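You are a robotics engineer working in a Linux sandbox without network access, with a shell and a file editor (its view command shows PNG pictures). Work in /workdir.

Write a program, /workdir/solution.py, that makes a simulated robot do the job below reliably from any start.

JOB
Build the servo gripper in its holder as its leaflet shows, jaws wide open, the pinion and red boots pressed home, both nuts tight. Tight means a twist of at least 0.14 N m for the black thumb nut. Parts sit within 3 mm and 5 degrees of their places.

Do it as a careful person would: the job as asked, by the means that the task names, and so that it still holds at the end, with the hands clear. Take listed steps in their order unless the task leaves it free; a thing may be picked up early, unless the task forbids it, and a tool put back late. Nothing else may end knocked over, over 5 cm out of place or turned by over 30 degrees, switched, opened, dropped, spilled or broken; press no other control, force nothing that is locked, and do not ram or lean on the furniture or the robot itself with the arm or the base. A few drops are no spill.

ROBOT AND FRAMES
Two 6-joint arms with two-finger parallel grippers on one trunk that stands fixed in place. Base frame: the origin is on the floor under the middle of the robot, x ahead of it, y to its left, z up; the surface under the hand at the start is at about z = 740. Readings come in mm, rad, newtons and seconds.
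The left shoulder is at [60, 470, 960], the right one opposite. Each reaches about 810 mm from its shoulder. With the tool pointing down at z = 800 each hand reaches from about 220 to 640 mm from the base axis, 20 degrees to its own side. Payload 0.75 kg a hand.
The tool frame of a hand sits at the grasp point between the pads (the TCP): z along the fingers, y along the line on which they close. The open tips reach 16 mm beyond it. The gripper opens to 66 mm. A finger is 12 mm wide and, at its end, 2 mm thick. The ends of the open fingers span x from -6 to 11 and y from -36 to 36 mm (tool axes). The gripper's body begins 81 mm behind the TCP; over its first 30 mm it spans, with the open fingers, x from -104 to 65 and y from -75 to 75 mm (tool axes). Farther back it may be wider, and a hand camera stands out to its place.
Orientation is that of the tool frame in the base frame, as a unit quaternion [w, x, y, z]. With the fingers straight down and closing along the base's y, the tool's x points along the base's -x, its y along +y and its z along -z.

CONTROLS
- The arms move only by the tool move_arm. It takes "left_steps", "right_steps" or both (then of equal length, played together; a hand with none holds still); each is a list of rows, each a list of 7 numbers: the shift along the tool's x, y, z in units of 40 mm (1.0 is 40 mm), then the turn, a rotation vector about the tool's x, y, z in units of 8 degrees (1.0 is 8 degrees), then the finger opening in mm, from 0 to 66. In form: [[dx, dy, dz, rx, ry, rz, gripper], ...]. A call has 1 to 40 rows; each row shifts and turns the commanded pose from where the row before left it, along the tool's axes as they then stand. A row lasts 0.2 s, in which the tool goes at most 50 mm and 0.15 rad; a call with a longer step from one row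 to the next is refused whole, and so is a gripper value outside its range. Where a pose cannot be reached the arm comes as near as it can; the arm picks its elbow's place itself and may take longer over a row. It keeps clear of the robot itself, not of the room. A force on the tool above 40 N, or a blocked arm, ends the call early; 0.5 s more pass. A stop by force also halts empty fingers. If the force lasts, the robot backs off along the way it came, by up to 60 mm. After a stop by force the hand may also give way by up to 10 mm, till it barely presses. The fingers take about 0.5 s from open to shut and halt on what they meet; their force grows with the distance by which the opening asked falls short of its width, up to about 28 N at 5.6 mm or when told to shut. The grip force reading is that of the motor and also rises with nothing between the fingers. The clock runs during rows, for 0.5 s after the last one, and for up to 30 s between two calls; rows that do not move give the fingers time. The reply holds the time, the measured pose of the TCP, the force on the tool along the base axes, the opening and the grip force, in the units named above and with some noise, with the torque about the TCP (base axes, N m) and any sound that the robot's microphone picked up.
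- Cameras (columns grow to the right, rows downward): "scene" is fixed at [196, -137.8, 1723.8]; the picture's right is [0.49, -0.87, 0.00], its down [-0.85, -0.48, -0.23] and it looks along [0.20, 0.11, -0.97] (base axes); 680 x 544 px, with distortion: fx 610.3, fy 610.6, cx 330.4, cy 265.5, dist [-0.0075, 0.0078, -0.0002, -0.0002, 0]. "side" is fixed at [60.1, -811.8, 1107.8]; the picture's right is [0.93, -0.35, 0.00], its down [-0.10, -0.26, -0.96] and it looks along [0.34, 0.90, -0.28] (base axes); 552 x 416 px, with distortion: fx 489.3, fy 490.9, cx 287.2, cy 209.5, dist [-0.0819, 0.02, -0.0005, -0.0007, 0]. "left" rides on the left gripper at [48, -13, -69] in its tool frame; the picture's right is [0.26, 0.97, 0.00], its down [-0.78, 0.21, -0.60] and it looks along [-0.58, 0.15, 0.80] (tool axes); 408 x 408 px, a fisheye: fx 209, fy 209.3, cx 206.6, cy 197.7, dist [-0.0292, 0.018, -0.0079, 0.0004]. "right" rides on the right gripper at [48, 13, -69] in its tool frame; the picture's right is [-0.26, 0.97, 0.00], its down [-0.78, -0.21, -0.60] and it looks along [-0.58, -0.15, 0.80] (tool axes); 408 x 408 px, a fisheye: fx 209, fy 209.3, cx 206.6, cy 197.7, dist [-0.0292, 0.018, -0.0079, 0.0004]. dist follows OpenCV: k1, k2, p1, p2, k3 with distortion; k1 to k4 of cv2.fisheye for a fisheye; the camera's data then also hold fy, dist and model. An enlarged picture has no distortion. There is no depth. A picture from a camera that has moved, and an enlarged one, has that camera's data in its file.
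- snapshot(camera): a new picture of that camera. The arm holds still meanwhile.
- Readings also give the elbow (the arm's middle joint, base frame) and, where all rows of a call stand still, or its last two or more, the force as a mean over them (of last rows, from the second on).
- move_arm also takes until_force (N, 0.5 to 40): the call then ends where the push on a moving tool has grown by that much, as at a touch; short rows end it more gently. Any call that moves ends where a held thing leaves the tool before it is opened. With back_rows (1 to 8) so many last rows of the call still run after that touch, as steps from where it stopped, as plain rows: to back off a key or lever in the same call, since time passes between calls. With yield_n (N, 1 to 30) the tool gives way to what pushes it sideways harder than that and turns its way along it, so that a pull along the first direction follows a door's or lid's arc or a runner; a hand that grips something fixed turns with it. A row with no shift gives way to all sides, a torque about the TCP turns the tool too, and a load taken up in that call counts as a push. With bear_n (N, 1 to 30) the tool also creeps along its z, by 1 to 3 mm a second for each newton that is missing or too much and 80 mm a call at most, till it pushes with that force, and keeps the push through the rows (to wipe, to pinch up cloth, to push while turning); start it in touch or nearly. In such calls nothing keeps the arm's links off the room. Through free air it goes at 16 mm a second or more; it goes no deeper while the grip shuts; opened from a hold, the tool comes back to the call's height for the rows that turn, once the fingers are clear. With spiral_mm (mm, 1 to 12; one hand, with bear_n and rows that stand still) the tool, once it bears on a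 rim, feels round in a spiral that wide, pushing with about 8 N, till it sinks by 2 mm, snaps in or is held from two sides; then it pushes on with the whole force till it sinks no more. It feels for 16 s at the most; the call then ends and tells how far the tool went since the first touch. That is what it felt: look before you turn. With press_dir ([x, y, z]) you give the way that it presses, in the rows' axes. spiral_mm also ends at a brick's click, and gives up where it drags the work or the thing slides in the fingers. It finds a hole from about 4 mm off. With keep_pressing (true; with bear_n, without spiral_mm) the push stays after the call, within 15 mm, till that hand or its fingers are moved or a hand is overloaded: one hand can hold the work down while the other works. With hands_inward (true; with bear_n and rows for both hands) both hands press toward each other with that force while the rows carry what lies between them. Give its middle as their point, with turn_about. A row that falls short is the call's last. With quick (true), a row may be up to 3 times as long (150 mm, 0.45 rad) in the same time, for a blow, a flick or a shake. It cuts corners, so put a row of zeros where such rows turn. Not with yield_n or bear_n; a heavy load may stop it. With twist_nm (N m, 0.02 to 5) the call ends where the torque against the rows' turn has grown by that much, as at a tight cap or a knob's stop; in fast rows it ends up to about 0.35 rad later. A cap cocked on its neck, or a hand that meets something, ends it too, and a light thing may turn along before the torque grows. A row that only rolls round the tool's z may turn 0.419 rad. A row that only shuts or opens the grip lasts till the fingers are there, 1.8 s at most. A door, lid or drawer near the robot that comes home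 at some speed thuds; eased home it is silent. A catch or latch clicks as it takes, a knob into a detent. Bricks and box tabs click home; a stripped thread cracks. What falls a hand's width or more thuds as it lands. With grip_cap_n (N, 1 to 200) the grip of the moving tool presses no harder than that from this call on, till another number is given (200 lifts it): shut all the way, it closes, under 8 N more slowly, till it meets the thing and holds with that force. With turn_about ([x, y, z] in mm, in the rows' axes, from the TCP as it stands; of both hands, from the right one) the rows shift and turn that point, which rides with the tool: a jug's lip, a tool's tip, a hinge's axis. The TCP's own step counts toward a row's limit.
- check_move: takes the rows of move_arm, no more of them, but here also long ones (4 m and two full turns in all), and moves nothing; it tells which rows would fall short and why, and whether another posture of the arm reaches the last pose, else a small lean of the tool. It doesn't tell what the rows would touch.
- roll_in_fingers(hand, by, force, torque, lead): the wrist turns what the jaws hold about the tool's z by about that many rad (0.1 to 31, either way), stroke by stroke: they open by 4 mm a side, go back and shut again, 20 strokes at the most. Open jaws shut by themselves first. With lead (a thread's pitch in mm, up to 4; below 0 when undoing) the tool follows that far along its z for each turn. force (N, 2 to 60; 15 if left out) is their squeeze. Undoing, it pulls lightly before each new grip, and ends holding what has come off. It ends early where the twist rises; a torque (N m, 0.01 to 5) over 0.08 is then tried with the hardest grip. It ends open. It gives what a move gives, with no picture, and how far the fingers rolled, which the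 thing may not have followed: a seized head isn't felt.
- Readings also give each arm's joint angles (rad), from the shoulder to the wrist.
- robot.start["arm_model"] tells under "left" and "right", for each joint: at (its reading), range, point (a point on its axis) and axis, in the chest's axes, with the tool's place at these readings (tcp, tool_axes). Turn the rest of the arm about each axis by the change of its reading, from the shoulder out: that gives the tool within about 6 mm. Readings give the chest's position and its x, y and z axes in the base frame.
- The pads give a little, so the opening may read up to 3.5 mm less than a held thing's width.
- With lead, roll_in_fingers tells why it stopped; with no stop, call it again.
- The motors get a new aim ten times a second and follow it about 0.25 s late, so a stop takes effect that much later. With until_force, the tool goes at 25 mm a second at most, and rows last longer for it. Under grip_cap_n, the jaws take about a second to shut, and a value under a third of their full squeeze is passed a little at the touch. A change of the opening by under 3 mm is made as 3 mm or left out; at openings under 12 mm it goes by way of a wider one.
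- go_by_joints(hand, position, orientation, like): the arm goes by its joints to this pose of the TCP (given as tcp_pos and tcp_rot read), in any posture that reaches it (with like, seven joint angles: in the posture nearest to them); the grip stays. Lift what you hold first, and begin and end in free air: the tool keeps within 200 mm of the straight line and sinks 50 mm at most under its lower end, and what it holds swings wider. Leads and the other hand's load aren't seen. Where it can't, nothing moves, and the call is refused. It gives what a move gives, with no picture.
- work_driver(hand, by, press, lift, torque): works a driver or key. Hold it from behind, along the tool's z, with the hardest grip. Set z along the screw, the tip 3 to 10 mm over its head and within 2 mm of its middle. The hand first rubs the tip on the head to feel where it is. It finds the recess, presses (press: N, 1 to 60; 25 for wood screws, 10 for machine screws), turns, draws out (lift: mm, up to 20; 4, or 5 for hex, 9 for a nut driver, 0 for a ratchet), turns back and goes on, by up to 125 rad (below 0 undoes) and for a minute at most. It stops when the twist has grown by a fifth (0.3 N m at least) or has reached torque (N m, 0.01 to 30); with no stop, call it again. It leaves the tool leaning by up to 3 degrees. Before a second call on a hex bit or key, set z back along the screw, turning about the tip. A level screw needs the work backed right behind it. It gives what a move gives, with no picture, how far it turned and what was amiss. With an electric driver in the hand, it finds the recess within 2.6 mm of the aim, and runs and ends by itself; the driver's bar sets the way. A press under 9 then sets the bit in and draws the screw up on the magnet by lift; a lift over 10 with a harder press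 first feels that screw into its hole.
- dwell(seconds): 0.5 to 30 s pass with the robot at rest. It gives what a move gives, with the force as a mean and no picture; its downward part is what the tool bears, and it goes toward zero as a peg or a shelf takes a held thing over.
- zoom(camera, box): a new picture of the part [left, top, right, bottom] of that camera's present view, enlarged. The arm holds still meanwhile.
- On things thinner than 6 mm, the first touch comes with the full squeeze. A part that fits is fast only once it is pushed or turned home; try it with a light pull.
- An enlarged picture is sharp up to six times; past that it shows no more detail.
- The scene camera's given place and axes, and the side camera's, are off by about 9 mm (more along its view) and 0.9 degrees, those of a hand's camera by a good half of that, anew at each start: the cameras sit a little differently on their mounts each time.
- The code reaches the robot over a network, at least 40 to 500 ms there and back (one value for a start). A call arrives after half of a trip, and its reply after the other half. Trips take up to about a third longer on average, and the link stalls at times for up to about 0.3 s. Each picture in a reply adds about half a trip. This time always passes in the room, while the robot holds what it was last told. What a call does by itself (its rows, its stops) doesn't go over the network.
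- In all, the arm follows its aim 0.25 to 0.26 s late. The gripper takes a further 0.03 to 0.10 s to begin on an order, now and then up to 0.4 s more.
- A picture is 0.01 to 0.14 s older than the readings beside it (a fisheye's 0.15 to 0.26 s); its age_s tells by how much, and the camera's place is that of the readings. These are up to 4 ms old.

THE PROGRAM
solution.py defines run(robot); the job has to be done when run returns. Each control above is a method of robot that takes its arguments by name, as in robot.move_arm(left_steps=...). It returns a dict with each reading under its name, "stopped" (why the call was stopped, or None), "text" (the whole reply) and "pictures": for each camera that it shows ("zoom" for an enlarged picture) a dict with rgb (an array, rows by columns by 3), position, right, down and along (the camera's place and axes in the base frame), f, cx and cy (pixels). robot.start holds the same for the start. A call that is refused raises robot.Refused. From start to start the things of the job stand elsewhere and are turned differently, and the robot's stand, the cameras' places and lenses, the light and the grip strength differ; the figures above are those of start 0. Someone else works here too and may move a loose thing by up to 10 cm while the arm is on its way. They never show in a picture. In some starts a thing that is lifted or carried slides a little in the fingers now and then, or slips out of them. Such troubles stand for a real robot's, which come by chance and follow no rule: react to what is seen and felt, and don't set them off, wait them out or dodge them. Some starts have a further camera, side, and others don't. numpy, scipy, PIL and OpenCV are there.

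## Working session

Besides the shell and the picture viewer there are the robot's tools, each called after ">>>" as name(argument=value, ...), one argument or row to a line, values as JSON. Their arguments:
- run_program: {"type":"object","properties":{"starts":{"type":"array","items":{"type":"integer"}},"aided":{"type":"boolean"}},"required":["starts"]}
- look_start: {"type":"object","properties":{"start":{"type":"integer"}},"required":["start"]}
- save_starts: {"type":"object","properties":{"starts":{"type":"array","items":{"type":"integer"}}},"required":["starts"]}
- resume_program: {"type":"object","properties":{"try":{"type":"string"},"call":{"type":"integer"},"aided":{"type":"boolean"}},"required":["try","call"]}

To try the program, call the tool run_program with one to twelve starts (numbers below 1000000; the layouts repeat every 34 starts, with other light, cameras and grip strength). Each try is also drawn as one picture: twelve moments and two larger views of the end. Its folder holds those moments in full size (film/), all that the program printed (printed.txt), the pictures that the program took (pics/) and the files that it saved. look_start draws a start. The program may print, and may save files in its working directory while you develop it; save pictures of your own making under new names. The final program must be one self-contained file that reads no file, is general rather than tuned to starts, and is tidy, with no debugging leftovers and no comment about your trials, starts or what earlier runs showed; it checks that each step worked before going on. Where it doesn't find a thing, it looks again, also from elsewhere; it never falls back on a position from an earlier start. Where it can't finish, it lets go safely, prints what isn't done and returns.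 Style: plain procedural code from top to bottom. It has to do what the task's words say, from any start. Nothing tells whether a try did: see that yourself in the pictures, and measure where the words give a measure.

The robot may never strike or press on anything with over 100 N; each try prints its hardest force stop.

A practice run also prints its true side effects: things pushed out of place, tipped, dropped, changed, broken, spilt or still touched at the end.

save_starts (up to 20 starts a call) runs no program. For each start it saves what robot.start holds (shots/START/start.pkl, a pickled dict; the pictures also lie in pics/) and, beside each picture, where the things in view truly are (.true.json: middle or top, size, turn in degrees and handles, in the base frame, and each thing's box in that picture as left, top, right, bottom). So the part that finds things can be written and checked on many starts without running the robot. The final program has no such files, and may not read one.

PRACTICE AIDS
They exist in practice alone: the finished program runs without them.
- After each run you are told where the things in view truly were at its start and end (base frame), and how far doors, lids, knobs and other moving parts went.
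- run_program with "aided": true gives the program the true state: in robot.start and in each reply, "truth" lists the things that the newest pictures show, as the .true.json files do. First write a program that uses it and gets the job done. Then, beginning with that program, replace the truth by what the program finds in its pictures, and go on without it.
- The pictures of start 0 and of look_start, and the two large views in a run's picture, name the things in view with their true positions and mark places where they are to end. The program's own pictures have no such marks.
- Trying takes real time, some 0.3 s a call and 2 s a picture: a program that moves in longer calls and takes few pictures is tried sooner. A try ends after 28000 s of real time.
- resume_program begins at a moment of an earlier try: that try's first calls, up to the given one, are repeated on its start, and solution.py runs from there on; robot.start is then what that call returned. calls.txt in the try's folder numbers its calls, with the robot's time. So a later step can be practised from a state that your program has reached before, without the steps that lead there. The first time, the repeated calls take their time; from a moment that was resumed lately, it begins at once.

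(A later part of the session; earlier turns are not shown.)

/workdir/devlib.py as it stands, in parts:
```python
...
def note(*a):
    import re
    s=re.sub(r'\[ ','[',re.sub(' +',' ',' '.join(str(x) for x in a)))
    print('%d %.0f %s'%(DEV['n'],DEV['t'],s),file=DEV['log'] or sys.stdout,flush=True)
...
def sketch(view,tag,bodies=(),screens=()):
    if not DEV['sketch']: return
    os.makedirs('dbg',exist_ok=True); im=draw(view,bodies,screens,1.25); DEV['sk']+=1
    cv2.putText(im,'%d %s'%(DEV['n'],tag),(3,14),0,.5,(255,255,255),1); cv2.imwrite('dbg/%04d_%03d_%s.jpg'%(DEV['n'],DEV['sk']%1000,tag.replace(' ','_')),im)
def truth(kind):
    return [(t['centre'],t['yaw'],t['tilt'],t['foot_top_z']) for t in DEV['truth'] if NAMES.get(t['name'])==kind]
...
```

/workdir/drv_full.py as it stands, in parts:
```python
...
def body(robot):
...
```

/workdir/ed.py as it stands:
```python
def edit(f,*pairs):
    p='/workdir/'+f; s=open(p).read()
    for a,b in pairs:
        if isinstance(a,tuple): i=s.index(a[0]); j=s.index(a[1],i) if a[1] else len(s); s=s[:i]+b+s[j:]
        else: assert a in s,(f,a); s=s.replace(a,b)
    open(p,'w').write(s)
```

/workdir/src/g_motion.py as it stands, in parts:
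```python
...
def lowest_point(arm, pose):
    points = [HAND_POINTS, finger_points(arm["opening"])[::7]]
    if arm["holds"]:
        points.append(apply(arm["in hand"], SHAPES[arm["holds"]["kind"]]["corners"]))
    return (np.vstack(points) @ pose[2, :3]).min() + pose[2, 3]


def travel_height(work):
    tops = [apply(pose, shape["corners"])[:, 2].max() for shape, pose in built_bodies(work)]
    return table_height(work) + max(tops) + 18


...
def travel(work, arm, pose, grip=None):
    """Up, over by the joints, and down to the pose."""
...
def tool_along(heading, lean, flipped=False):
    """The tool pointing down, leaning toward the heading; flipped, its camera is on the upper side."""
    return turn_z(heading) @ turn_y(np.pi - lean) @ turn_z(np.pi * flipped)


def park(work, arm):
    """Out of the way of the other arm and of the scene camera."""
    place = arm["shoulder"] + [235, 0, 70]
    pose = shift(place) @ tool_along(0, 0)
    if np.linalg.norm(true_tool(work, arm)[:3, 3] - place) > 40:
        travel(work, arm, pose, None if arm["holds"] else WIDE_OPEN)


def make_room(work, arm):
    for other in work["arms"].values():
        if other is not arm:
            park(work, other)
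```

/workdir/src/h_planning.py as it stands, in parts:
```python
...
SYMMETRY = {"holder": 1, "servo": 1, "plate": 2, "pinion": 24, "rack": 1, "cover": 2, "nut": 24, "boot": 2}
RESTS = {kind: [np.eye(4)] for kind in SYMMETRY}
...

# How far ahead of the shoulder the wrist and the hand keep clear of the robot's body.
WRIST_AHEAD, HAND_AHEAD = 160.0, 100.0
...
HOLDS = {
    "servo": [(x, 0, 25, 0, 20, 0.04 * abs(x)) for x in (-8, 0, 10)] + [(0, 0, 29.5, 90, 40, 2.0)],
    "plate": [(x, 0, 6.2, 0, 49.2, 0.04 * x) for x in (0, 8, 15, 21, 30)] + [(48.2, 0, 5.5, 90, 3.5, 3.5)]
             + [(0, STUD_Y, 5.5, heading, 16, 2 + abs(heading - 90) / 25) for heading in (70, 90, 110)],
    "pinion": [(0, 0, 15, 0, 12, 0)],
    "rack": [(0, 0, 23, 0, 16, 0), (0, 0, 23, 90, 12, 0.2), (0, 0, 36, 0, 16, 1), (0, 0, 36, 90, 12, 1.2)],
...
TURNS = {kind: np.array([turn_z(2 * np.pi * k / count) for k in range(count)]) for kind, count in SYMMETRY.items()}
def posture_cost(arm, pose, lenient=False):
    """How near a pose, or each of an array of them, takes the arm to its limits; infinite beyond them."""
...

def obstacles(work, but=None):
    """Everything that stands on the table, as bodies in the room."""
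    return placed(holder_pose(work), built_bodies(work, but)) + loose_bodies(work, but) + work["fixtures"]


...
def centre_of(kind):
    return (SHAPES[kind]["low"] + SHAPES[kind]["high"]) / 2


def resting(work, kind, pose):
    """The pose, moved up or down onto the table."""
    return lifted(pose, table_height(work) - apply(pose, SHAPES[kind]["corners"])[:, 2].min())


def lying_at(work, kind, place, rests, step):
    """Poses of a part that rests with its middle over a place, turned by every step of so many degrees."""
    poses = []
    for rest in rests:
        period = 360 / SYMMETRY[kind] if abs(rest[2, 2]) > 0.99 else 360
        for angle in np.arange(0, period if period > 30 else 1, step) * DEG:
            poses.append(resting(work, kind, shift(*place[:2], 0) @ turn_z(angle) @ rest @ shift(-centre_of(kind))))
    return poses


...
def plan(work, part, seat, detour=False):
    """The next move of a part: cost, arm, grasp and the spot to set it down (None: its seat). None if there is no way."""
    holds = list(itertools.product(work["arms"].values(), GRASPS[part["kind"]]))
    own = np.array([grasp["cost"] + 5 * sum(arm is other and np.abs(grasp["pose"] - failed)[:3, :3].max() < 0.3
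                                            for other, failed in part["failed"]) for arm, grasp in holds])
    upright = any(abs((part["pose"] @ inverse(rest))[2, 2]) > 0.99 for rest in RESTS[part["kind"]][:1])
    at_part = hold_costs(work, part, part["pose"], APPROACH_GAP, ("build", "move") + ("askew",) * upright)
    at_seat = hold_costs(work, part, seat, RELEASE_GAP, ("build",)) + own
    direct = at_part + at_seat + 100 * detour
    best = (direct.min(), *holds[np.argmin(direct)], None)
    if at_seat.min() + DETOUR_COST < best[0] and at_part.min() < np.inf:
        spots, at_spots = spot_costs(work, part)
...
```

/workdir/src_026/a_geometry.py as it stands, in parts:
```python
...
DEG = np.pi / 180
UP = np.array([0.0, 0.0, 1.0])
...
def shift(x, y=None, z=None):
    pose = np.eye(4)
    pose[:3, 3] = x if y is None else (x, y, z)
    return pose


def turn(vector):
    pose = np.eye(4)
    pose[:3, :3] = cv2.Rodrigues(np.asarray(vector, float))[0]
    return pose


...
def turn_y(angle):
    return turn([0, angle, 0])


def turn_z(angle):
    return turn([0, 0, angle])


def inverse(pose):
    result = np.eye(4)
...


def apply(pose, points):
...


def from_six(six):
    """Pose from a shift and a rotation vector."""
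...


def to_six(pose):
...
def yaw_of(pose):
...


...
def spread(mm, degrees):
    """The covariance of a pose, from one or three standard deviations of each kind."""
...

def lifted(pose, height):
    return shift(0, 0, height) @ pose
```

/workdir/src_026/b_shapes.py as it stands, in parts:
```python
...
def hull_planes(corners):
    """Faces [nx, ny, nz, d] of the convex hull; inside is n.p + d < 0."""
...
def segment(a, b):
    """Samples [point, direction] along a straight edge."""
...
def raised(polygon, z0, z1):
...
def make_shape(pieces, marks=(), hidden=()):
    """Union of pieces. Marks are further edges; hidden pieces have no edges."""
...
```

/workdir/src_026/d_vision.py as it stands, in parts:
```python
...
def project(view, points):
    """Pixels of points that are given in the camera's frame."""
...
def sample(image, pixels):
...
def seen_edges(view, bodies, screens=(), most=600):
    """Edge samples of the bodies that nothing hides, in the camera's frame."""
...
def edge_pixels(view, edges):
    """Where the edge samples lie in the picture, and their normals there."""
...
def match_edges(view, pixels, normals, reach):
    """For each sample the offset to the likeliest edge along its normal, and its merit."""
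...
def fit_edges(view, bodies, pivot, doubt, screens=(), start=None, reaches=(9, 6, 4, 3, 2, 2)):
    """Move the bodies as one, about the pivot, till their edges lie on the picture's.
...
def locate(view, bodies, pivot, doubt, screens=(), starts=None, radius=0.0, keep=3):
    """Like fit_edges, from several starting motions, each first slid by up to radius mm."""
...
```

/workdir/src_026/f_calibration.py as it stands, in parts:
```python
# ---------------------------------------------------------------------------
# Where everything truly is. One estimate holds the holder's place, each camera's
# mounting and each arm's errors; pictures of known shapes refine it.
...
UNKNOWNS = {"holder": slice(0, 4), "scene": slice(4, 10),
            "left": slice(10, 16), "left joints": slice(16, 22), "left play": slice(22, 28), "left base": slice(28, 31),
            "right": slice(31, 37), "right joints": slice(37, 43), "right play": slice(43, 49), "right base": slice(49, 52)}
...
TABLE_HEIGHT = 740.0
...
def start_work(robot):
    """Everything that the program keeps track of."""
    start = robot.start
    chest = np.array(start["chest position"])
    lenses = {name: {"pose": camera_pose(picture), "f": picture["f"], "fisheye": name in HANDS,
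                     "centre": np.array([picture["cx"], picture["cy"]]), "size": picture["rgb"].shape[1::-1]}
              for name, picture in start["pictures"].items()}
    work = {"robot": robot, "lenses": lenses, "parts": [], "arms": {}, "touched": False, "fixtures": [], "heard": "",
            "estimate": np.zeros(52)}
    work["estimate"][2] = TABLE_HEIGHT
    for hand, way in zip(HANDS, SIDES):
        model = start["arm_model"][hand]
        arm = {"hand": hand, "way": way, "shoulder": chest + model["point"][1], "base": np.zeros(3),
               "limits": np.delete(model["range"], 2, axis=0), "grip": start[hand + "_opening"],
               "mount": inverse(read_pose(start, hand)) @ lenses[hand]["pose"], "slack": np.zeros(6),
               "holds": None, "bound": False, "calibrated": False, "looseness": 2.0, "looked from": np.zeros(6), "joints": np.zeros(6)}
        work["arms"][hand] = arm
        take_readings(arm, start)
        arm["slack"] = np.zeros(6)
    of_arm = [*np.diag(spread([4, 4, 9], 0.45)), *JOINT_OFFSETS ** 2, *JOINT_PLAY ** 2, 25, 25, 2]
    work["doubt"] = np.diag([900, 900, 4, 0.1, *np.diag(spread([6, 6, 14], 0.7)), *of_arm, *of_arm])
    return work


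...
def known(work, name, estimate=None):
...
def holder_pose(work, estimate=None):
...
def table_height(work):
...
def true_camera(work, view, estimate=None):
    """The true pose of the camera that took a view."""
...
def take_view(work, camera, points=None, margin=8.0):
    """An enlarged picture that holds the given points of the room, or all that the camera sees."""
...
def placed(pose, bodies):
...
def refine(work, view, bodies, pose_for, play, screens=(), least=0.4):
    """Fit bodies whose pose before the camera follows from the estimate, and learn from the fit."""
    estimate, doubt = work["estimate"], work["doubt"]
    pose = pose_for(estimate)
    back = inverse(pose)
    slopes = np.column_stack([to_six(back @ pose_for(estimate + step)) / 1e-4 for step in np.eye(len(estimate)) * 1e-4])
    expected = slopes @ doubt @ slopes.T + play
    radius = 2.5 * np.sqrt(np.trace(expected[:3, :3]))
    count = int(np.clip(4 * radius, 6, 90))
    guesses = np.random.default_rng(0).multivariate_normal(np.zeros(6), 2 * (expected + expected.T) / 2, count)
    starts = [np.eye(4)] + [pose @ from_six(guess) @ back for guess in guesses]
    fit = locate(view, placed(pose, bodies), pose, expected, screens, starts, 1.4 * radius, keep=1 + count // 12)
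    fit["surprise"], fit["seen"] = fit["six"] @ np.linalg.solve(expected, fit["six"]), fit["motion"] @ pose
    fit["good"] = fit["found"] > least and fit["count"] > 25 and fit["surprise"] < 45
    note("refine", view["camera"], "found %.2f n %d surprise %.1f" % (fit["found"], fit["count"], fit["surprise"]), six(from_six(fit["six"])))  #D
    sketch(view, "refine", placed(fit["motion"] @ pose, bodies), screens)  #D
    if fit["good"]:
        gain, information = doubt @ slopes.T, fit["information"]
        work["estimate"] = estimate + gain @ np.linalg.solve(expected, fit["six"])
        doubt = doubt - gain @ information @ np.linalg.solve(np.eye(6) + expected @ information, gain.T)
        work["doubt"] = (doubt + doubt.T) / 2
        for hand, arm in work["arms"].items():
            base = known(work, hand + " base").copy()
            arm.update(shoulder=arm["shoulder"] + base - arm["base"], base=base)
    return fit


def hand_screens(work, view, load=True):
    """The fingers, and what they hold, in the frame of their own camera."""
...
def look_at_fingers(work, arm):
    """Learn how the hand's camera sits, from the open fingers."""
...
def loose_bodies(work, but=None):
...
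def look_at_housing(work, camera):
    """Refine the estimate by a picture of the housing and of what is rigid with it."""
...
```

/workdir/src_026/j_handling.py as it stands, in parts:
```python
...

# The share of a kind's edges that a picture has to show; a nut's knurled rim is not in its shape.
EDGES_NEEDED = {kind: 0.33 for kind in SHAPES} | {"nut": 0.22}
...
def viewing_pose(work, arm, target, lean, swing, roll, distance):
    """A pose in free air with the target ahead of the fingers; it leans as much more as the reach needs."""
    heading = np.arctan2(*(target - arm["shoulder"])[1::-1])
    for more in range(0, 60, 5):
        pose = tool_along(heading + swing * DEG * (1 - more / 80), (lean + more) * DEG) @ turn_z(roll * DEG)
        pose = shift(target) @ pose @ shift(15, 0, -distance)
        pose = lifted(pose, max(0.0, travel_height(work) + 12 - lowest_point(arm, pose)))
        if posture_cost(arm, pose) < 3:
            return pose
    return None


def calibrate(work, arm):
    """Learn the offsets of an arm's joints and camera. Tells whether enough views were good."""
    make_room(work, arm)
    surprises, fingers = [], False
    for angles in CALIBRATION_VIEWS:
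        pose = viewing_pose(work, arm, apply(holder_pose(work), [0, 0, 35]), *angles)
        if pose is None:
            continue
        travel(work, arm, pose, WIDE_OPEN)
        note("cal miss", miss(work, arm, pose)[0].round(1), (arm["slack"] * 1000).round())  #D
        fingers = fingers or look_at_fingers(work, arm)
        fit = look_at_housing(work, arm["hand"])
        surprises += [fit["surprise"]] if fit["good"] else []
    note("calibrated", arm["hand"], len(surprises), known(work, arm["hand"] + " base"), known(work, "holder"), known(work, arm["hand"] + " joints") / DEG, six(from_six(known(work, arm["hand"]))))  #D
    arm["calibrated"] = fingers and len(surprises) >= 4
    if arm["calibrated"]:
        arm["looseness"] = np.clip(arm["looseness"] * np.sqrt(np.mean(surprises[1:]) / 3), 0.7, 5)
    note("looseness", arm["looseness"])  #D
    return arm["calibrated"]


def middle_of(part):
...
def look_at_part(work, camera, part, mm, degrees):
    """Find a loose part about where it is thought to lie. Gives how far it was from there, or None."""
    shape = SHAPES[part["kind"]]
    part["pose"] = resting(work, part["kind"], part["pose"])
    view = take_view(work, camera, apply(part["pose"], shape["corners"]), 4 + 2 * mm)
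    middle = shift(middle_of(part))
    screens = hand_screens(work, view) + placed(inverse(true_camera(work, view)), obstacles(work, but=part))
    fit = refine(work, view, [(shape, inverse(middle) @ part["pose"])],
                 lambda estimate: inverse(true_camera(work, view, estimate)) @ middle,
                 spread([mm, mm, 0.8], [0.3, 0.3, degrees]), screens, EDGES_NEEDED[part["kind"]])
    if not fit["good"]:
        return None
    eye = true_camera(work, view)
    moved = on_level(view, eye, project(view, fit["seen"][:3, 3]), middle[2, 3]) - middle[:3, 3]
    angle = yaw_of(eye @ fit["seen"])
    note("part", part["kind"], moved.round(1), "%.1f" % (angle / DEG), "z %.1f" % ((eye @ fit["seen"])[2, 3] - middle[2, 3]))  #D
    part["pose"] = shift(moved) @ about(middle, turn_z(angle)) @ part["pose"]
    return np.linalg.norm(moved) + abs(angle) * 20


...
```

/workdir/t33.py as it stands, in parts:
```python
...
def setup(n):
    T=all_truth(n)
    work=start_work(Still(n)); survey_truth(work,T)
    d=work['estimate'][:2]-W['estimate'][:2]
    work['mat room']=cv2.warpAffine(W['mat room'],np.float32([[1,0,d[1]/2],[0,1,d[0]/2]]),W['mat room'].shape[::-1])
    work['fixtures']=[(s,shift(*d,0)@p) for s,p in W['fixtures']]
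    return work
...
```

```bash
cd /workdir && cp -r src src_027 && python - <<'E'
from ed import edit
edit('src/a_geometry.py',('def lifted(pose, height):\n    return shift(0, 0, height) @ pose\n',
'''def lifted(pose, height):
    return shift(0, 0, height) @ pose


def about(pivot, motion):
    """A motion that is given along the pivot's axes."""
    return pivot @ motion @ inverse(pivot)
'''))
edit('src/f_calibration.py',('''"touched": False, "fixtures": [], "heard": "",
            "estimate"''','''"touched": False, "fixtures": [], "heard": "",
            "before": None, "estimate"'''))
edit('src/h_planning.py',('''def resting(work, kind, pose):''','''def middle_of(kind, pose):
    return apply(pose, centre_of(kind))


def apart(kind, pose, other):
    """The shift and the turn from one pose of a part to another, as small as its symmetry lets them be."""
    turned = inverse(pose) @ other @ TURNS[kind]
    return to_six(turned[np.argmax(np.trace(turned, axis1=1, axis2=2))])


def resting(work, kind, pose):'''),
('''def lying_at(''','''def laid_flat(work, kind, pose):
    """The pose, set level on the table if it nearly lies so on one of its sides; else None."""
    normals = hull_planes(apply(pose, SHAPES[kind]["corners"]))[:, :3]
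    own_axes = np.vstack([pose[:3, :3].T, -pose[:3, :3].T])
    for sides in (own_axes, normals):
        down = sides[np.argmin(sides[:, 2])]
        level = about(shift(middle_of(kind, pose)), turn(np.cross(UP, down))) @ pose
        if down[2] < -np.cos(6 * DEG) and abs(resting(work, kind, level)[2, 3] - level[2, 3]) < 3.5:
            return resting(work, kind, level)
    return None


def lying_at('''),
('grasp["cost"] + 5 * sum','grasp["cost"] + 2.5 * sum'))
E
cat > src/i_survey.py <<'E'
# ---------------------------------------------------------------------------
# Finding things on the table by their colours and outlines
# ---------------------------------------------------------------------------

# Logarithms of red over green, blue over green and brightness, each against the green mat's.
TONES = {"mat": (0, 0, 0), "shade": (0, 0, -0.45), "board": (-0.35, -0.12, -0.35), "tape": (0.3, -0.62, 0.05),
         "blue": (-0.28, 0.66, -0.5), "yellow": (0.35, -1.1, -0.05), "orange": (0.65, -0.52, -0.33), "red": (1.2, 0, -0.55),
         "black": (0.08, 0.04, -1.1), "dark": (0.13, 0.1, -0.55), "grey": (0.15, 0.12, -0.1), "white": (0.17, 0.08, 0.35)}
MAT = ["mat", "shade"]
COLOURS = {"holder": ["white", "grey", "dark", "black"], "servo": ["black", "dark"], "plate": ["blue"], "pinion": ["orange"],
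           "rack": ["white", "grey"], "cover": ["yellow", "tape"], "nut": ["black", "dark"], "boot": ["red"]}
REACHED = (200, 800, -420, 420)
MAP_STEP = 2.0

# The share of a kind's edges that a picture has to show; a nut's knurled rim is not in its shape.
EDGES_NEEDED = {kind: 0.33 for kind in SHAPES} | {"nut": 0.22}

# Views of the holder that show up an arm's offsets: lean, swing and roll of the tool in degrees, and distance.
CALIBRATION_VIEWS = [(10, 0, 0, 125), (20, 35, 60, 105), (40, 20, 140, 115), (15, -20, 20, 90),
                     (25, -35, -65, 110), (35, -10, -140, 90)]


def viewing_pose(work, arm, target, lean, swing, roll, distance):
    """A pose in free air with the target ahead of the fingers; it leans as much more as the reach needs."""
    heading = np.arctan2(*(target - arm["shoulder"])[1::-1])
    for more in range(0, 60, 5):
        pose = tool_along(heading + swing * DEG * (1 - more / 80), (lean + more) * DEG) @ turn_z(roll * DEG)
        pose = shift(target) @ pose @ shift(15, 0, -distance)
        pose = lifted(pose, max(0.0, travel_height(work) + 12 - lowest_point(arm, pose)))
        if posture_cost(arm, pose) < 3:
            return pose
    return None


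def go_and_look(work, target, swing, distance):
    """Bring the nearer hand to where it sees the target. Gives its camera, or None."""
    for arm in sorted(work["arms"].values(), key=lambda arm: np.linalg.norm(target - arm["shoulder"])):
        for lean in (25, 5):
            pose = viewing_pose(work, arm, target, lean, swing, 0, distance)
            if pose is not None:
                make_room(work, arm)
                travel(work, arm, pose, WIDE_OPEN)
                return arm["hand"]
    return None


def calibrate(work, arm):
    """Learn the offsets of an arm's joints and camera. Tells whether enough views were good."""
    make_room(work, arm)
    surprises, fingers = [], False
    for angles in CALIBRATION_VIEWS:
        pose = viewing_pose(work, arm, apply(holder_pose(work), [0, 0, 35]), *angles)
        if pose is None:
            continue
        travel(work, arm, pose, WIDE_OPEN)
        fingers = fingers or look_at_fingers(work, arm)
        fit = look_at_housing(work, arm["hand"])
        surprises += [fit["surprise"]] if fit["good"] else []
    note("calibrated", arm["hand"], len(surprises), known(work, arm["hand"] + " base"), known(work, "holder"), known(work, arm["hand"] + " joints") / DEG, six(from_six(known(work, arm["hand"]))))  #D
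    if not fingers or len(surprises) < 4:
        return False
    arm["looseness"] = np.clip(arm["looseness"] * np.sqrt(np.mean(surprises[1:]) / 3), 0.7, 5)
    note("looseness", arm["looseness"])  #D
    return True


def mark_colours(view):
    """Give each pixel of a view the name of the nearest tone."""
    rgb = view["rgb"] + 4
    green = (rgb[..., 1] > 1.08 * rgb[..., 0]) & (rgb[..., 1] > 1.04 * rgb[..., 2]) & (rgb[..., 1] > 60)
    logs = np.log(rgb / (np.median(rgb[green], axis=0) if green.mean() > 0.02 else rgb.mean() * np.array([0.93, 1.12, 0.96])))
    tones = np.dstack([logs[..., 0] - logs[..., 1], logs[..., 2] - logs[..., 1], logs.mean(axis=2)])
    view["colours"] = np.argmin([np.sum(((tones - tone) * [1, 1, 0.35]) ** 2, axis=2) for tone in TONES.values()], axis=0)
    return view


def coloured(view, names):
    return np.isin(view["colours"], [list(TONES).index(name) for name in names])


def without(view, mask):
    """The view with bare mat in place of what the mask covers."""
    return dict(view, colours=np.where(mask, list(TONES).index("mat"), view["colours"]))


def on_level(view, camera, pixel, height):
    """The point of the room at that height which a pixel shows."""
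    ray = camera[:3, :3] @ [*((pixel - view["centre"]) / view["f"]), 1]
    return camera[:3, 3] + ray * (height - camera[2, 3]) / ray[2]


def paint(image, view, bodies, corner=(0, 0), scale=1.0):
    """Fill the outlines of bodies that are given in the camera's frame."""
    for shape, pose in bodies:
        for corners in shape["pieces"]:
            pixels = (project(view, apply(pose, corners)) - corner) * scale
            cv2.fillConvexPoly(image, cv2.convexHull(np.round(np.clip(pixels, -3000, 3000) * 16).astype(np.int32)), 1, shift=4)
    return image


def covered_by(work, view, bodies, grow=0):
    """The pixels of a view that bodies of the room cover, and so many more all round."""
    mask = paint(np.zeros(view["rgb"].shape[:2], np.uint8), view, placed(inverse(true_camera(work, view)), bodies))
    return cv2.dilate(mask, np.ones((2 * grow + 1,) * 2)) > 0


def shapes_of(kind):
    return [SHAPES["holder"], SHAPES["housing"]] if kind == "holder" else [SHAPES[kind]]


def scan(work, view, kind, poses, radius, grain):
    """Slide each pose by up to radius mm to where its outline is full of the kind's colour and stands free.

    The poses share one middle. Gives pairs of score and pose, the best first.
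    """
    camera, middle = true_camera(work, view), middle_of(kind, poses[0])
    to_camera = inverse(camera)
    seen = apply(to_camera, middle)
    if seen[2] < 40:
        return []
    scale = seen[2] / view["f"] / grain
    half = int((max(np.linalg.norm(shape["corners"] - centre_of(kind), axis=1).max() for shape in shapes_of(kind)) * 1.2 + 6) / grain)
    span = int(radius / grain)
    grid = np.dstack(np.meshgrid(*[np.arange(-half - span, half + span + 1) / scale] * 2)) + project(view, seen)
    inside = np.all((grid >= 0) & (grid < view["size"]), axis=2)
    own, other = (sample(mask.astype(np.float32), grid) * inside for mask in (coloured(view, COLOURS[kind]), ~coloured(view, MAT)))
    if own.sum() * grain ** 2 < 100:
        return []
    around, matches = (0.7 * own + 0.3 * other).astype(np.float32), []
    for pose in poses:
        mask = paint(np.zeros((2 * half + 1,) * 2, np.float32), view, [(shape, to_camera @ pose) for shape in shapes_of(kind)],
                     project(view, seen) - half / scale, scale)
        ring = cv2.dilate(mask, np.ones((int(10 / grain) | 1,) * 2)) - mask
        score = (cv2.matchTemplate(own.astype(np.float32), mask / (mask.sum() + 1), cv2.TM_CCORR)
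                 - cv2.matchTemplate(around, ring / (ring.sum() + 1), cv2.TM_CCORR))
        _, best, _, place = cv2.minMaxLoc(score)
        target = on_level(view, camera, project(view, seen) + (np.array(place) - span) / scale, middle[2])
        matches.append((best, shift(target - middle) @ pose))
    return sorted(matches, key=lambda match: -match[0])


def candidates(work, view, kind, centre, radius):
    """The likeliest places of a kind within the radius of the centre."""
    matches, count = [], int(np.ceil(radius / 80))
    for offset in itertools.product((np.arange(count) - (count - 1) / 2) * 160, repeat=2):
        matches += scan(work, view, kind, lying_at(work, kind, centre[:2] + offset, RESTS[kind][:1], 15), 85, 2.0)[:1]
    chosen = []
    for score, pose in sorted(matches, key=lambda match: -match[0]):
        middle = middle_of(kind, pose)
        if np.hypot(*(middle - centre)[:2]) < radius and all(np.linalg.norm(middle - other) > 20 for _, other in chosen):
            chosen.append((score, middle))
    note("candidates", kind, [("%.2f" % s, p[:2].round()) for s, p in chosen[:4]])  #D
    return [middle for score, middle in chosen[:3] if score > max(0.12, chosen[0][0] - 0.25)]


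def any_side_down(kind):
    """Turns that put each side of a part, and each direction in between, downward."""
    turns = []
    for tilt in np.arange(0, 181, 15 if SYMMETRY[kind] > 2 else 22.5) * DEG:
        count = 1 if SYMMETRY[kind] > 2 or np.sin(tilt) < 0.1 else 4 * int(1.3 + 3 * np.sin(tilt)) // SYMMETRY[kind]
        turns += [turn_y(tilt) @ turn_z(2 * np.pi * k / count / SYMMETRY[kind]) for k in range(count)]
    return turns


def marks_seen(view, bodies, screens):
    """How much of the marks on the bodies a view shows; that tells their ends apart."""
    edges = seen_edges(view, [(dict(shape, edges=shape["marks"], rounds=[]), pose) for shape, pose in bodies], screens)
    return match_edges(view, *edge_pixels(view, edges), 1.5)[1].mean() if len(edges) > 5 else 0.0


def close_view(work, camera, kind, middles):
    """An enlarged picture that holds a thing of that kind at any of these places, and the camera's pose for it."""
    reach = np.linalg.norm(SHAPES[kind]["high"] - SHAPES[kind]["low"]) / 2 + 22
    view = take_view(work, camera, np.vstack([middle + reach * np.vstack([np.eye(3), -np.eye(3)]) for middle in middles]), 0)
    return dict(view, eye=true_camera(work, view), screens=hand_screens(work, view))


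def fit_guess(view, kind, guess, bodies, starts=None):
    """Refine a guess of a thing's pose by a view, and add to its score how well it fits."""
    to_camera, pivot = inverse(view["eye"]), shift(middle_of(kind, guess["pose"]))
    own, screens = [(shape, to_camera @ guess["pose"]) for shape in shapes_of(kind)], view["screens"] + placed(to_camera, bodies)
    if starts:
        fit = locate(view, own, to_camera @ pivot, guess["doubt"], screens, [about(to_camera, start) for start in starts], 4.0, 2)
    else:
        fit = fit_edges(view, own, to_camera @ pivot, guess["doubt"], screens)
    score = (fit["found"] + 0.4 * marks_seen(view, placed(fit["motion"], own), screens)) * min(1.0, fit["count"] / 40)
    return {"pose": about(pivot, from_six(fit["six"])) @ guess["pose"], "score": guess["score"] + score,
            "doubt": np.linalg.inv(np.linalg.inv(guess["doubt"]) + fit["information"]) + spread(1.0, 1.5)}


def examine(work, camera, kind, middle, tumbled):
    """Look closely at what may be a thing of that kind. Gives guesses of its pose, the best first.

    One that has not tumbled lies on the table as it came.
    """
    view = mark_colours(close_view(work, camera, kind, [middle]))
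    poses = lying_at(work, kind, middle, *((any_side_down(kind), 15) if tumbled else (RESTS[kind][:1], 7.5)))
    matches = scan(work, view, kind, poses, *((24, 1.2) if tumbled else (14, 0.8)))
    if tumbled and np.linalg.norm((middle - holder_pose(work)[:3, 3])[:2]) < 120:
        rise_by = shift((view["eye"][:3, 3] - middle) * 55 / (view["eye"][2, 3] - middle[2]))
        matches += scan(work, view, kind, [rise_by @ pose for pose in poses], 24, 1.2)
    guesses, tried = [], []
    for score, pose in sorted(matches, key=lambda match: -match[0] - 0.05 * (np.abs(match[1][2, :3]).max() > 0.99)):
        if len(tried) < (36 if tumbled else 5) and all(np.linalg.norm(apart(kind, pose, other)[3:]) > 25 * DEG for other in tried):
            tried.append(pose)
            doubt = spread([2.5, 2.5, 1.5], 10 if tumbled else [0.3, 0.3, 5])
            guesses.append(fit_guess(view, kind, {"pose": pose, "doubt": doubt, "score": score}, []))
    guesses.sort(key=lambda guess: -guess["score"])
    note("examine", kind, tumbled, [("%.2f" % g["score"], six(g["pose"])) for g in guesses[:3]])  #D
    if guesses: sketch(view, "examine %s %.2f" % (kind, guesses[0]["score"]), [(shape, inverse(view["eye"]) @ guesses[0]["pose"]) for shape in shapes_of(kind)])  #D
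    return [dict(guess, view=view) for guess in guesses]


def cross_examine(work, part, guesses, tumbled):
    """Choose among guesses of a part's pose, and find how high it lies, by two views of a hand. Gives the pose, or None."""
    kind, bodies = part["kind"], obstacles(work, but=part, fixtures=False)
    first, middle = guesses[0]["view"], middle_of(kind, guesses[0]["pose"])
    ray = (first["eye"][:3, 3] - middle) / (first["eye"][2, 3] - middle[2])
    top = travel_height(work) + 10 if np.linalg.norm((middle - holder_pose(work)[:3, 3])[:2]) < 120 else table_height(work) + 40
    ends = [middle + ray * (height - middle[2]) for height in (table_height(work), top)]
    views = []
    for swing in (-40, 40):
        camera = go_and_look(work, np.mean(ends, axis=0), swing, 105)
        views += [close_view(work, camera, kind, ends)] if camera else []
    results = []
    for guess in guesses[:12]:
        low = resting(work, kind, guess["pose"])[2, 3] - guess["pose"][2, 3]
        heights = np.arange(low, top - middle_of(kind, guess["pose"])[2], 6) if tumbled else [low]
        along = np.concatenate([ray, np.zeros(3)]) * (40 if tumbled else 1)
        trials = []
        for order in itertools.permutations(views):
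            trial = dict(guess, doubt=guess["doubt"] + np.outer(along, along))
            for view in order:
                starts = [shift(ray * height) for height in heights] if view is order[0] else None
                trial = fit_guess(view, kind, trial, bodies, starts)
            trials.append(trial)
        results.append(max(trials, key=lambda trial: trial["score"]))
    results.sort(key=lambda result: -result["score"])
    note("cross", kind, len(views), [("%.2f" % g["score"], six(g["pose"])) for g in results[:3]], truth(kind))  #D
    for view in [first] + views: sketch(view, "cross %s %.2f" % (kind, results[0]["score"]), [(SHAPES[kind], inverse(view["eye"]) @ results[0]["pose"])])  #D
    if DEV["sketch"]: pickle.dump((dict(work, robot=None), part, guesses, views, tumbled), open("dbg/cross_%d.pkl" % DEV["n"], "wb")) if tumbled else None  #D
    return results[0]["pose"] if results[0]["score"] > 0.7 + 0.3 * len(views) else None


def search(work, view, part, centre, radius, tumbled):
    """The pose of a missing part within the radius of the centre, or None."""
    kind = part["kind"]
    places = [examine(work, view["camera"], kind, middle, tumbled) for middle in candidates(work, view, kind, centre, radius)]
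    guesses = max([guesses for guesses in places if guesses], key=lambda guesses: guesses[0]["score"], default=[{"score": 0}])
    if guesses[0]["score"] < (0.5 if tumbled else 1.2):
        return None
    pose = cross_examine(work, part, guesses, tumbled) if tumbled or kind == "boot" else guesses[0]["pose"]
    flat = None if pose is None else laid_flat(work, kind, pose)
    return pose if flat is None else flat


def look_at_part(work, camera, part, mm, degrees):
    """Find a loose part about where it is thought to lie. Gives how far it was from there, or None."""
    kind, flat = part["kind"], laid_flat(work, part["kind"], part["pose"])
    pose = part["pose"] if flat is None else flat
    view = take_view(work, camera, apply(pose, SHAPES[kind]["corners"]), 4 + 2 * mm)
    middle = shift(middle_of(kind, pose))
    screens = hand_screens(work, view) + placed(inverse(true_camera(work, view)), obstacles(work, but=part, fixtures=False))
    doubt = spread(min(mm, 2.5), min(degrees, 5)) if flat is None else spread([mm, mm, 0.8], [0.3, 0.3, degrees])
    fit = refine(work, view, [(SHAPES[kind], inverse(middle) @ pose)],
                 lambda estimate: inverse(true_camera(work, view, estimate)) @ middle, doubt, screens, EDGES_NEEDED[kind])
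    if not fit["good"]:
        return None
    eye = true_camera(work, view)
    seen = eye @ fit["seen"]
    if flat is not None:
        seen = shift(on_level(view, eye, project(view, fit["seen"][:3, 3]), middle[2, 3])) @ turn_z(yaw_of(seen))
    note("part", kind, flat is not None, six(inverse(middle) @ seen))  #D
    part["pose"] = seen @ inverse(middle) @ pose
    return np.linalg.norm(to_six(inverse(middle) @ seen) * [1, 1, 1, 20, 20, 20])


def overview(work):
    """The scene camera's whole view, with the arms out of it."""
    for arm in work["arms"].values():
        park(work, arm)
    return mark_colours(take_view(work, "scene"))


def find_holder(work):
    """Tells whether the holder with its housing was found."""
    view = overview(work)
    for middle in candidates(work, view, "holder", np.array([520, 0, 0]), 320):
        for guess in examine(work, "scene", "holder", middle, False)[:1]:
            if guess["score"] > 1.0:
                work["estimate"][UNKNOWNS["holder"]] = [*guess["pose"][:2, 3], TABLE_HEIGHT, yaw_of(guess["pose"])]
                if look_at_housing(work, "scene")["good"]:
                    return True
    return False


def solid_body(corners):
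    corners = np.asarray(corners, float)
    return make_shape([{"corners": corners, "edges": segment(corners[0], corners[1])}]), np.eye(4)


def map_table(work, view):
    """From a view without the kit: the free mat, and what else stands there as rough solids."""
    x0, x1, y0, y1 = REACHED
    x, y = np.meshgrid(np.arange(x0, x1, MAP_STEP), np.arange(y0, y1, MAP_STEP), indexing="ij")
    table = table_height(work)
    pixels = project(view, apply(inverse(true_camera(work, view)), np.dstack([x, y, 0 * x + table])))
    shown = np.all((pixels >= 0) & (pixels < view["size"]), axis=2)
    mat, yellow, white = (sample(coloured(view, names).astype(np.float32), pixels) > 0.5
                          for names in (MAT, ["yellow", "tape"], ["white"]))
    tape = cv2.dilate(yellow.astype(np.uint8), np.ones((3, 3))) > cv2.morphologyEx(np.uint8(~mat), cv2.MORPH_OPEN, np.ones((9, 9)))
    taken = cv2.morphologyEx(np.uint8(~(mat | tape) | ~shown), cv2.MORPH_OPEN, np.ones((3, 3)))
    work["mat room"] = cv2.distanceTransform(np.pad(1 - taken, 1), cv2.DIST_L2, 5)[1:-1, 1:-1] * MAP_STEP
    top = cv2.convexHull(np.argwhere(work["mat room"] > 12)[:, ::-1].astype(np.int32))
    taken *= cv2.fillConvexPoly(np.zeros_like(taken), top, 1)
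    work["fixtures"] = []
    for contour in cv2.findContours(taken, cv2.RETR_EXTERNAL, cv2.CHAIN_APPROX_NONE)[0]:
        blob = cv2.drawContours(np.zeros_like(taken), [contour], -1, 1, -1)
        width = 2 * MAP_STEP * cv2.distanceTransform(blob, cv2.DIST_L2, 5).max()
        is_label = width < 32 and white[blob > 0].mean() > 0.3 and blob.sum() * MAP_STEP ** 2 > 2.5 * width ** 2
        if width > 10 and not is_label and white[blob > 0].sum() * MAP_STEP ** 2 < 8000:
            polygon = cv2.boxPoints(cv2.minAreaRect(contour))[:, ::-1] * MAP_STEP + [x0, y0]
            work["fixtures"].append(solid_body(raised(polygon, table, table + min(85, 1.6 * width))))
    sheet = cv2.morphologyEx(np.uint8(white & shown), cv2.MORPH_OPEN, np.ones((14, 14))) > 0
    sheet &= x > known(work, "holder")[0] + 60
    if sheet.sum() > 300:
        foot = np.percentile(x[sheet], 1)
        work["fixtures"].append(solid_body([[foot + back, side, table + up] for side in (y0, y1) for back, up in ((0, 0), (90, 0), (90, 280))]))
    if DEV["sketch"]: cv2.imwrite("dbg/map_%d.png" % DEV["n"], np.uint8(np.dstack([taken * 255, np.minimum(work["mat room"] * 4, 255), sheet * 255]))[::-1, ::-1])  #D
    note("fixtures", [((s["low"] + s["high"])[:2] / 2 - known(work, "holder")[:2]).round() for s, _ in work["fixtures"] if s["high"][1] > known(work, "holder")[1] - 225])  #D


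def mat_room(work, x, y):
    """How far a place is from the mat's edge and from things that are not of the kit."""
    row, column = int((x - REACHED[0]) / MAP_STEP), int((y - REACHED[2]) / MAP_STEP)
    rows, columns = work["mat room"].shape
    return work["mat room"][row, column] if 0 <= row < rows and 0 <= column < columns else 0.0


def changes(view, before):
    """Where a view differs from an earlier one of the same camera."""
    ratio = np.log((view["rgb"] + 12) / (before["rgb"] + 12))
    differs = np.abs(ratio - np.median(ratio, axis=(0, 1))).max(axis=2) > 0.14
    return cv2.dilate(cv2.morphologyEx(np.uint8(differs), cv2.MORPH_OPEN, np.ones((3, 3))), np.ones((3, 3))) > 0


def lose(part):
    """The part is not where it was thought to be, and may lie any way up."""
    part.update(state="loose", pose=None, last=part["last"] if part["pose"] is None else part["pose"])


def find_part(work, view, changed, part):
    """The pose of a missing part: where the table has changed, else anywhere on it, else from the hands."""
    kind, centre = part["kind"], holder_pose(work)[:3, 3]
    known_bodies, pose = obstacles(work, fixtures=False), None
    if part["last"] is not None:
        alike = [body for body in known_bodies if any(body[0] is SHAPES[other] for other in SEATED if COLOURS[other] == COLOURS[kind])]
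        likely = (changed | covered_by(work, view, [(SHAPES[kind], part["last"])], 5)) & ~covered_by(work, view, alike, 1)
        pose = search(work, without(view, ~likely), part, centre, 380, True)
    if pose is None:
        pose = search(work, without(view, covered_by(work, view, known_bodies, 2)), part, centre, 380, False)
    for offset in ((90, 0), (0, 120), (0, -120), (-150, 90), (-150, -110)):
        camera = go_and_look(work, centre + [*offset, 0], 0, 170) if pose is None else None
        if camera:
            near = mark_colours(take_view(work, camera))
            hidden = known_bodies + placed(true_camera(work, near), hand_screens(work, near))
            pose = search(work, without(near, covered_by(work, near, hidden, 3)), part, centre + [*offset, 0], 150, True)
    return pose


def survey(work, kind=None):
    """Look the table over, and find each loose part that is not where it was; with a kind, search only for those."""
    view = overview(work)
    look_at_housing(work, "scene")
    changed = changes(view, work["before"] or view)
    loose = [part for part in work["parts"] if part["state"] == "loose"]
    for part in loose:
        if part["pose"] is not None and changed[covered_by(work, view, [(SHAPES[part["kind"]], part["pose"])])].mean() > 0.15:
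            if look_at_part(work, "scene", part, 1.5, 2) is None:
                lose(part)
    for part in loose:
        if part["pose"] is None:
            for arm in work["arms"].values():
                park(work, arm)
            part["pose"] = find_part(work, view, changed, part)
    map_table(work, without(view, covered_by(work, view, obstacles(work, fixtures=False), 2)))
    return view
E
python - <<'E'
import os; os.chdir('/workdir')
from ed import edit
edit('src/h_planning.py',('''def obstacles(work, but=None):''','''def obstacles(work, but=None, fixtures=True):'''),
 ('loose_bodies(work, but) + work["fixtures"]','loose_bodies(work, but) + (work["fixtures"] if fixtures else [])'))
edit('src/i_survey.py',('for other in SEATED if','for other in HOLDS if'),
 ('''def survey(work, kind=None):
    """Look the table over, and find each loose part that is not where it was; with a kind, search only for those."""''',
  '''def survey(work):
    """Look the table over, and find each loose part that is not where it was. Gives the scene camera's view."""'''))
edit('src/f_calibration.py',('"calibrated": False, ',''))
E
```

```text
(no output)
```

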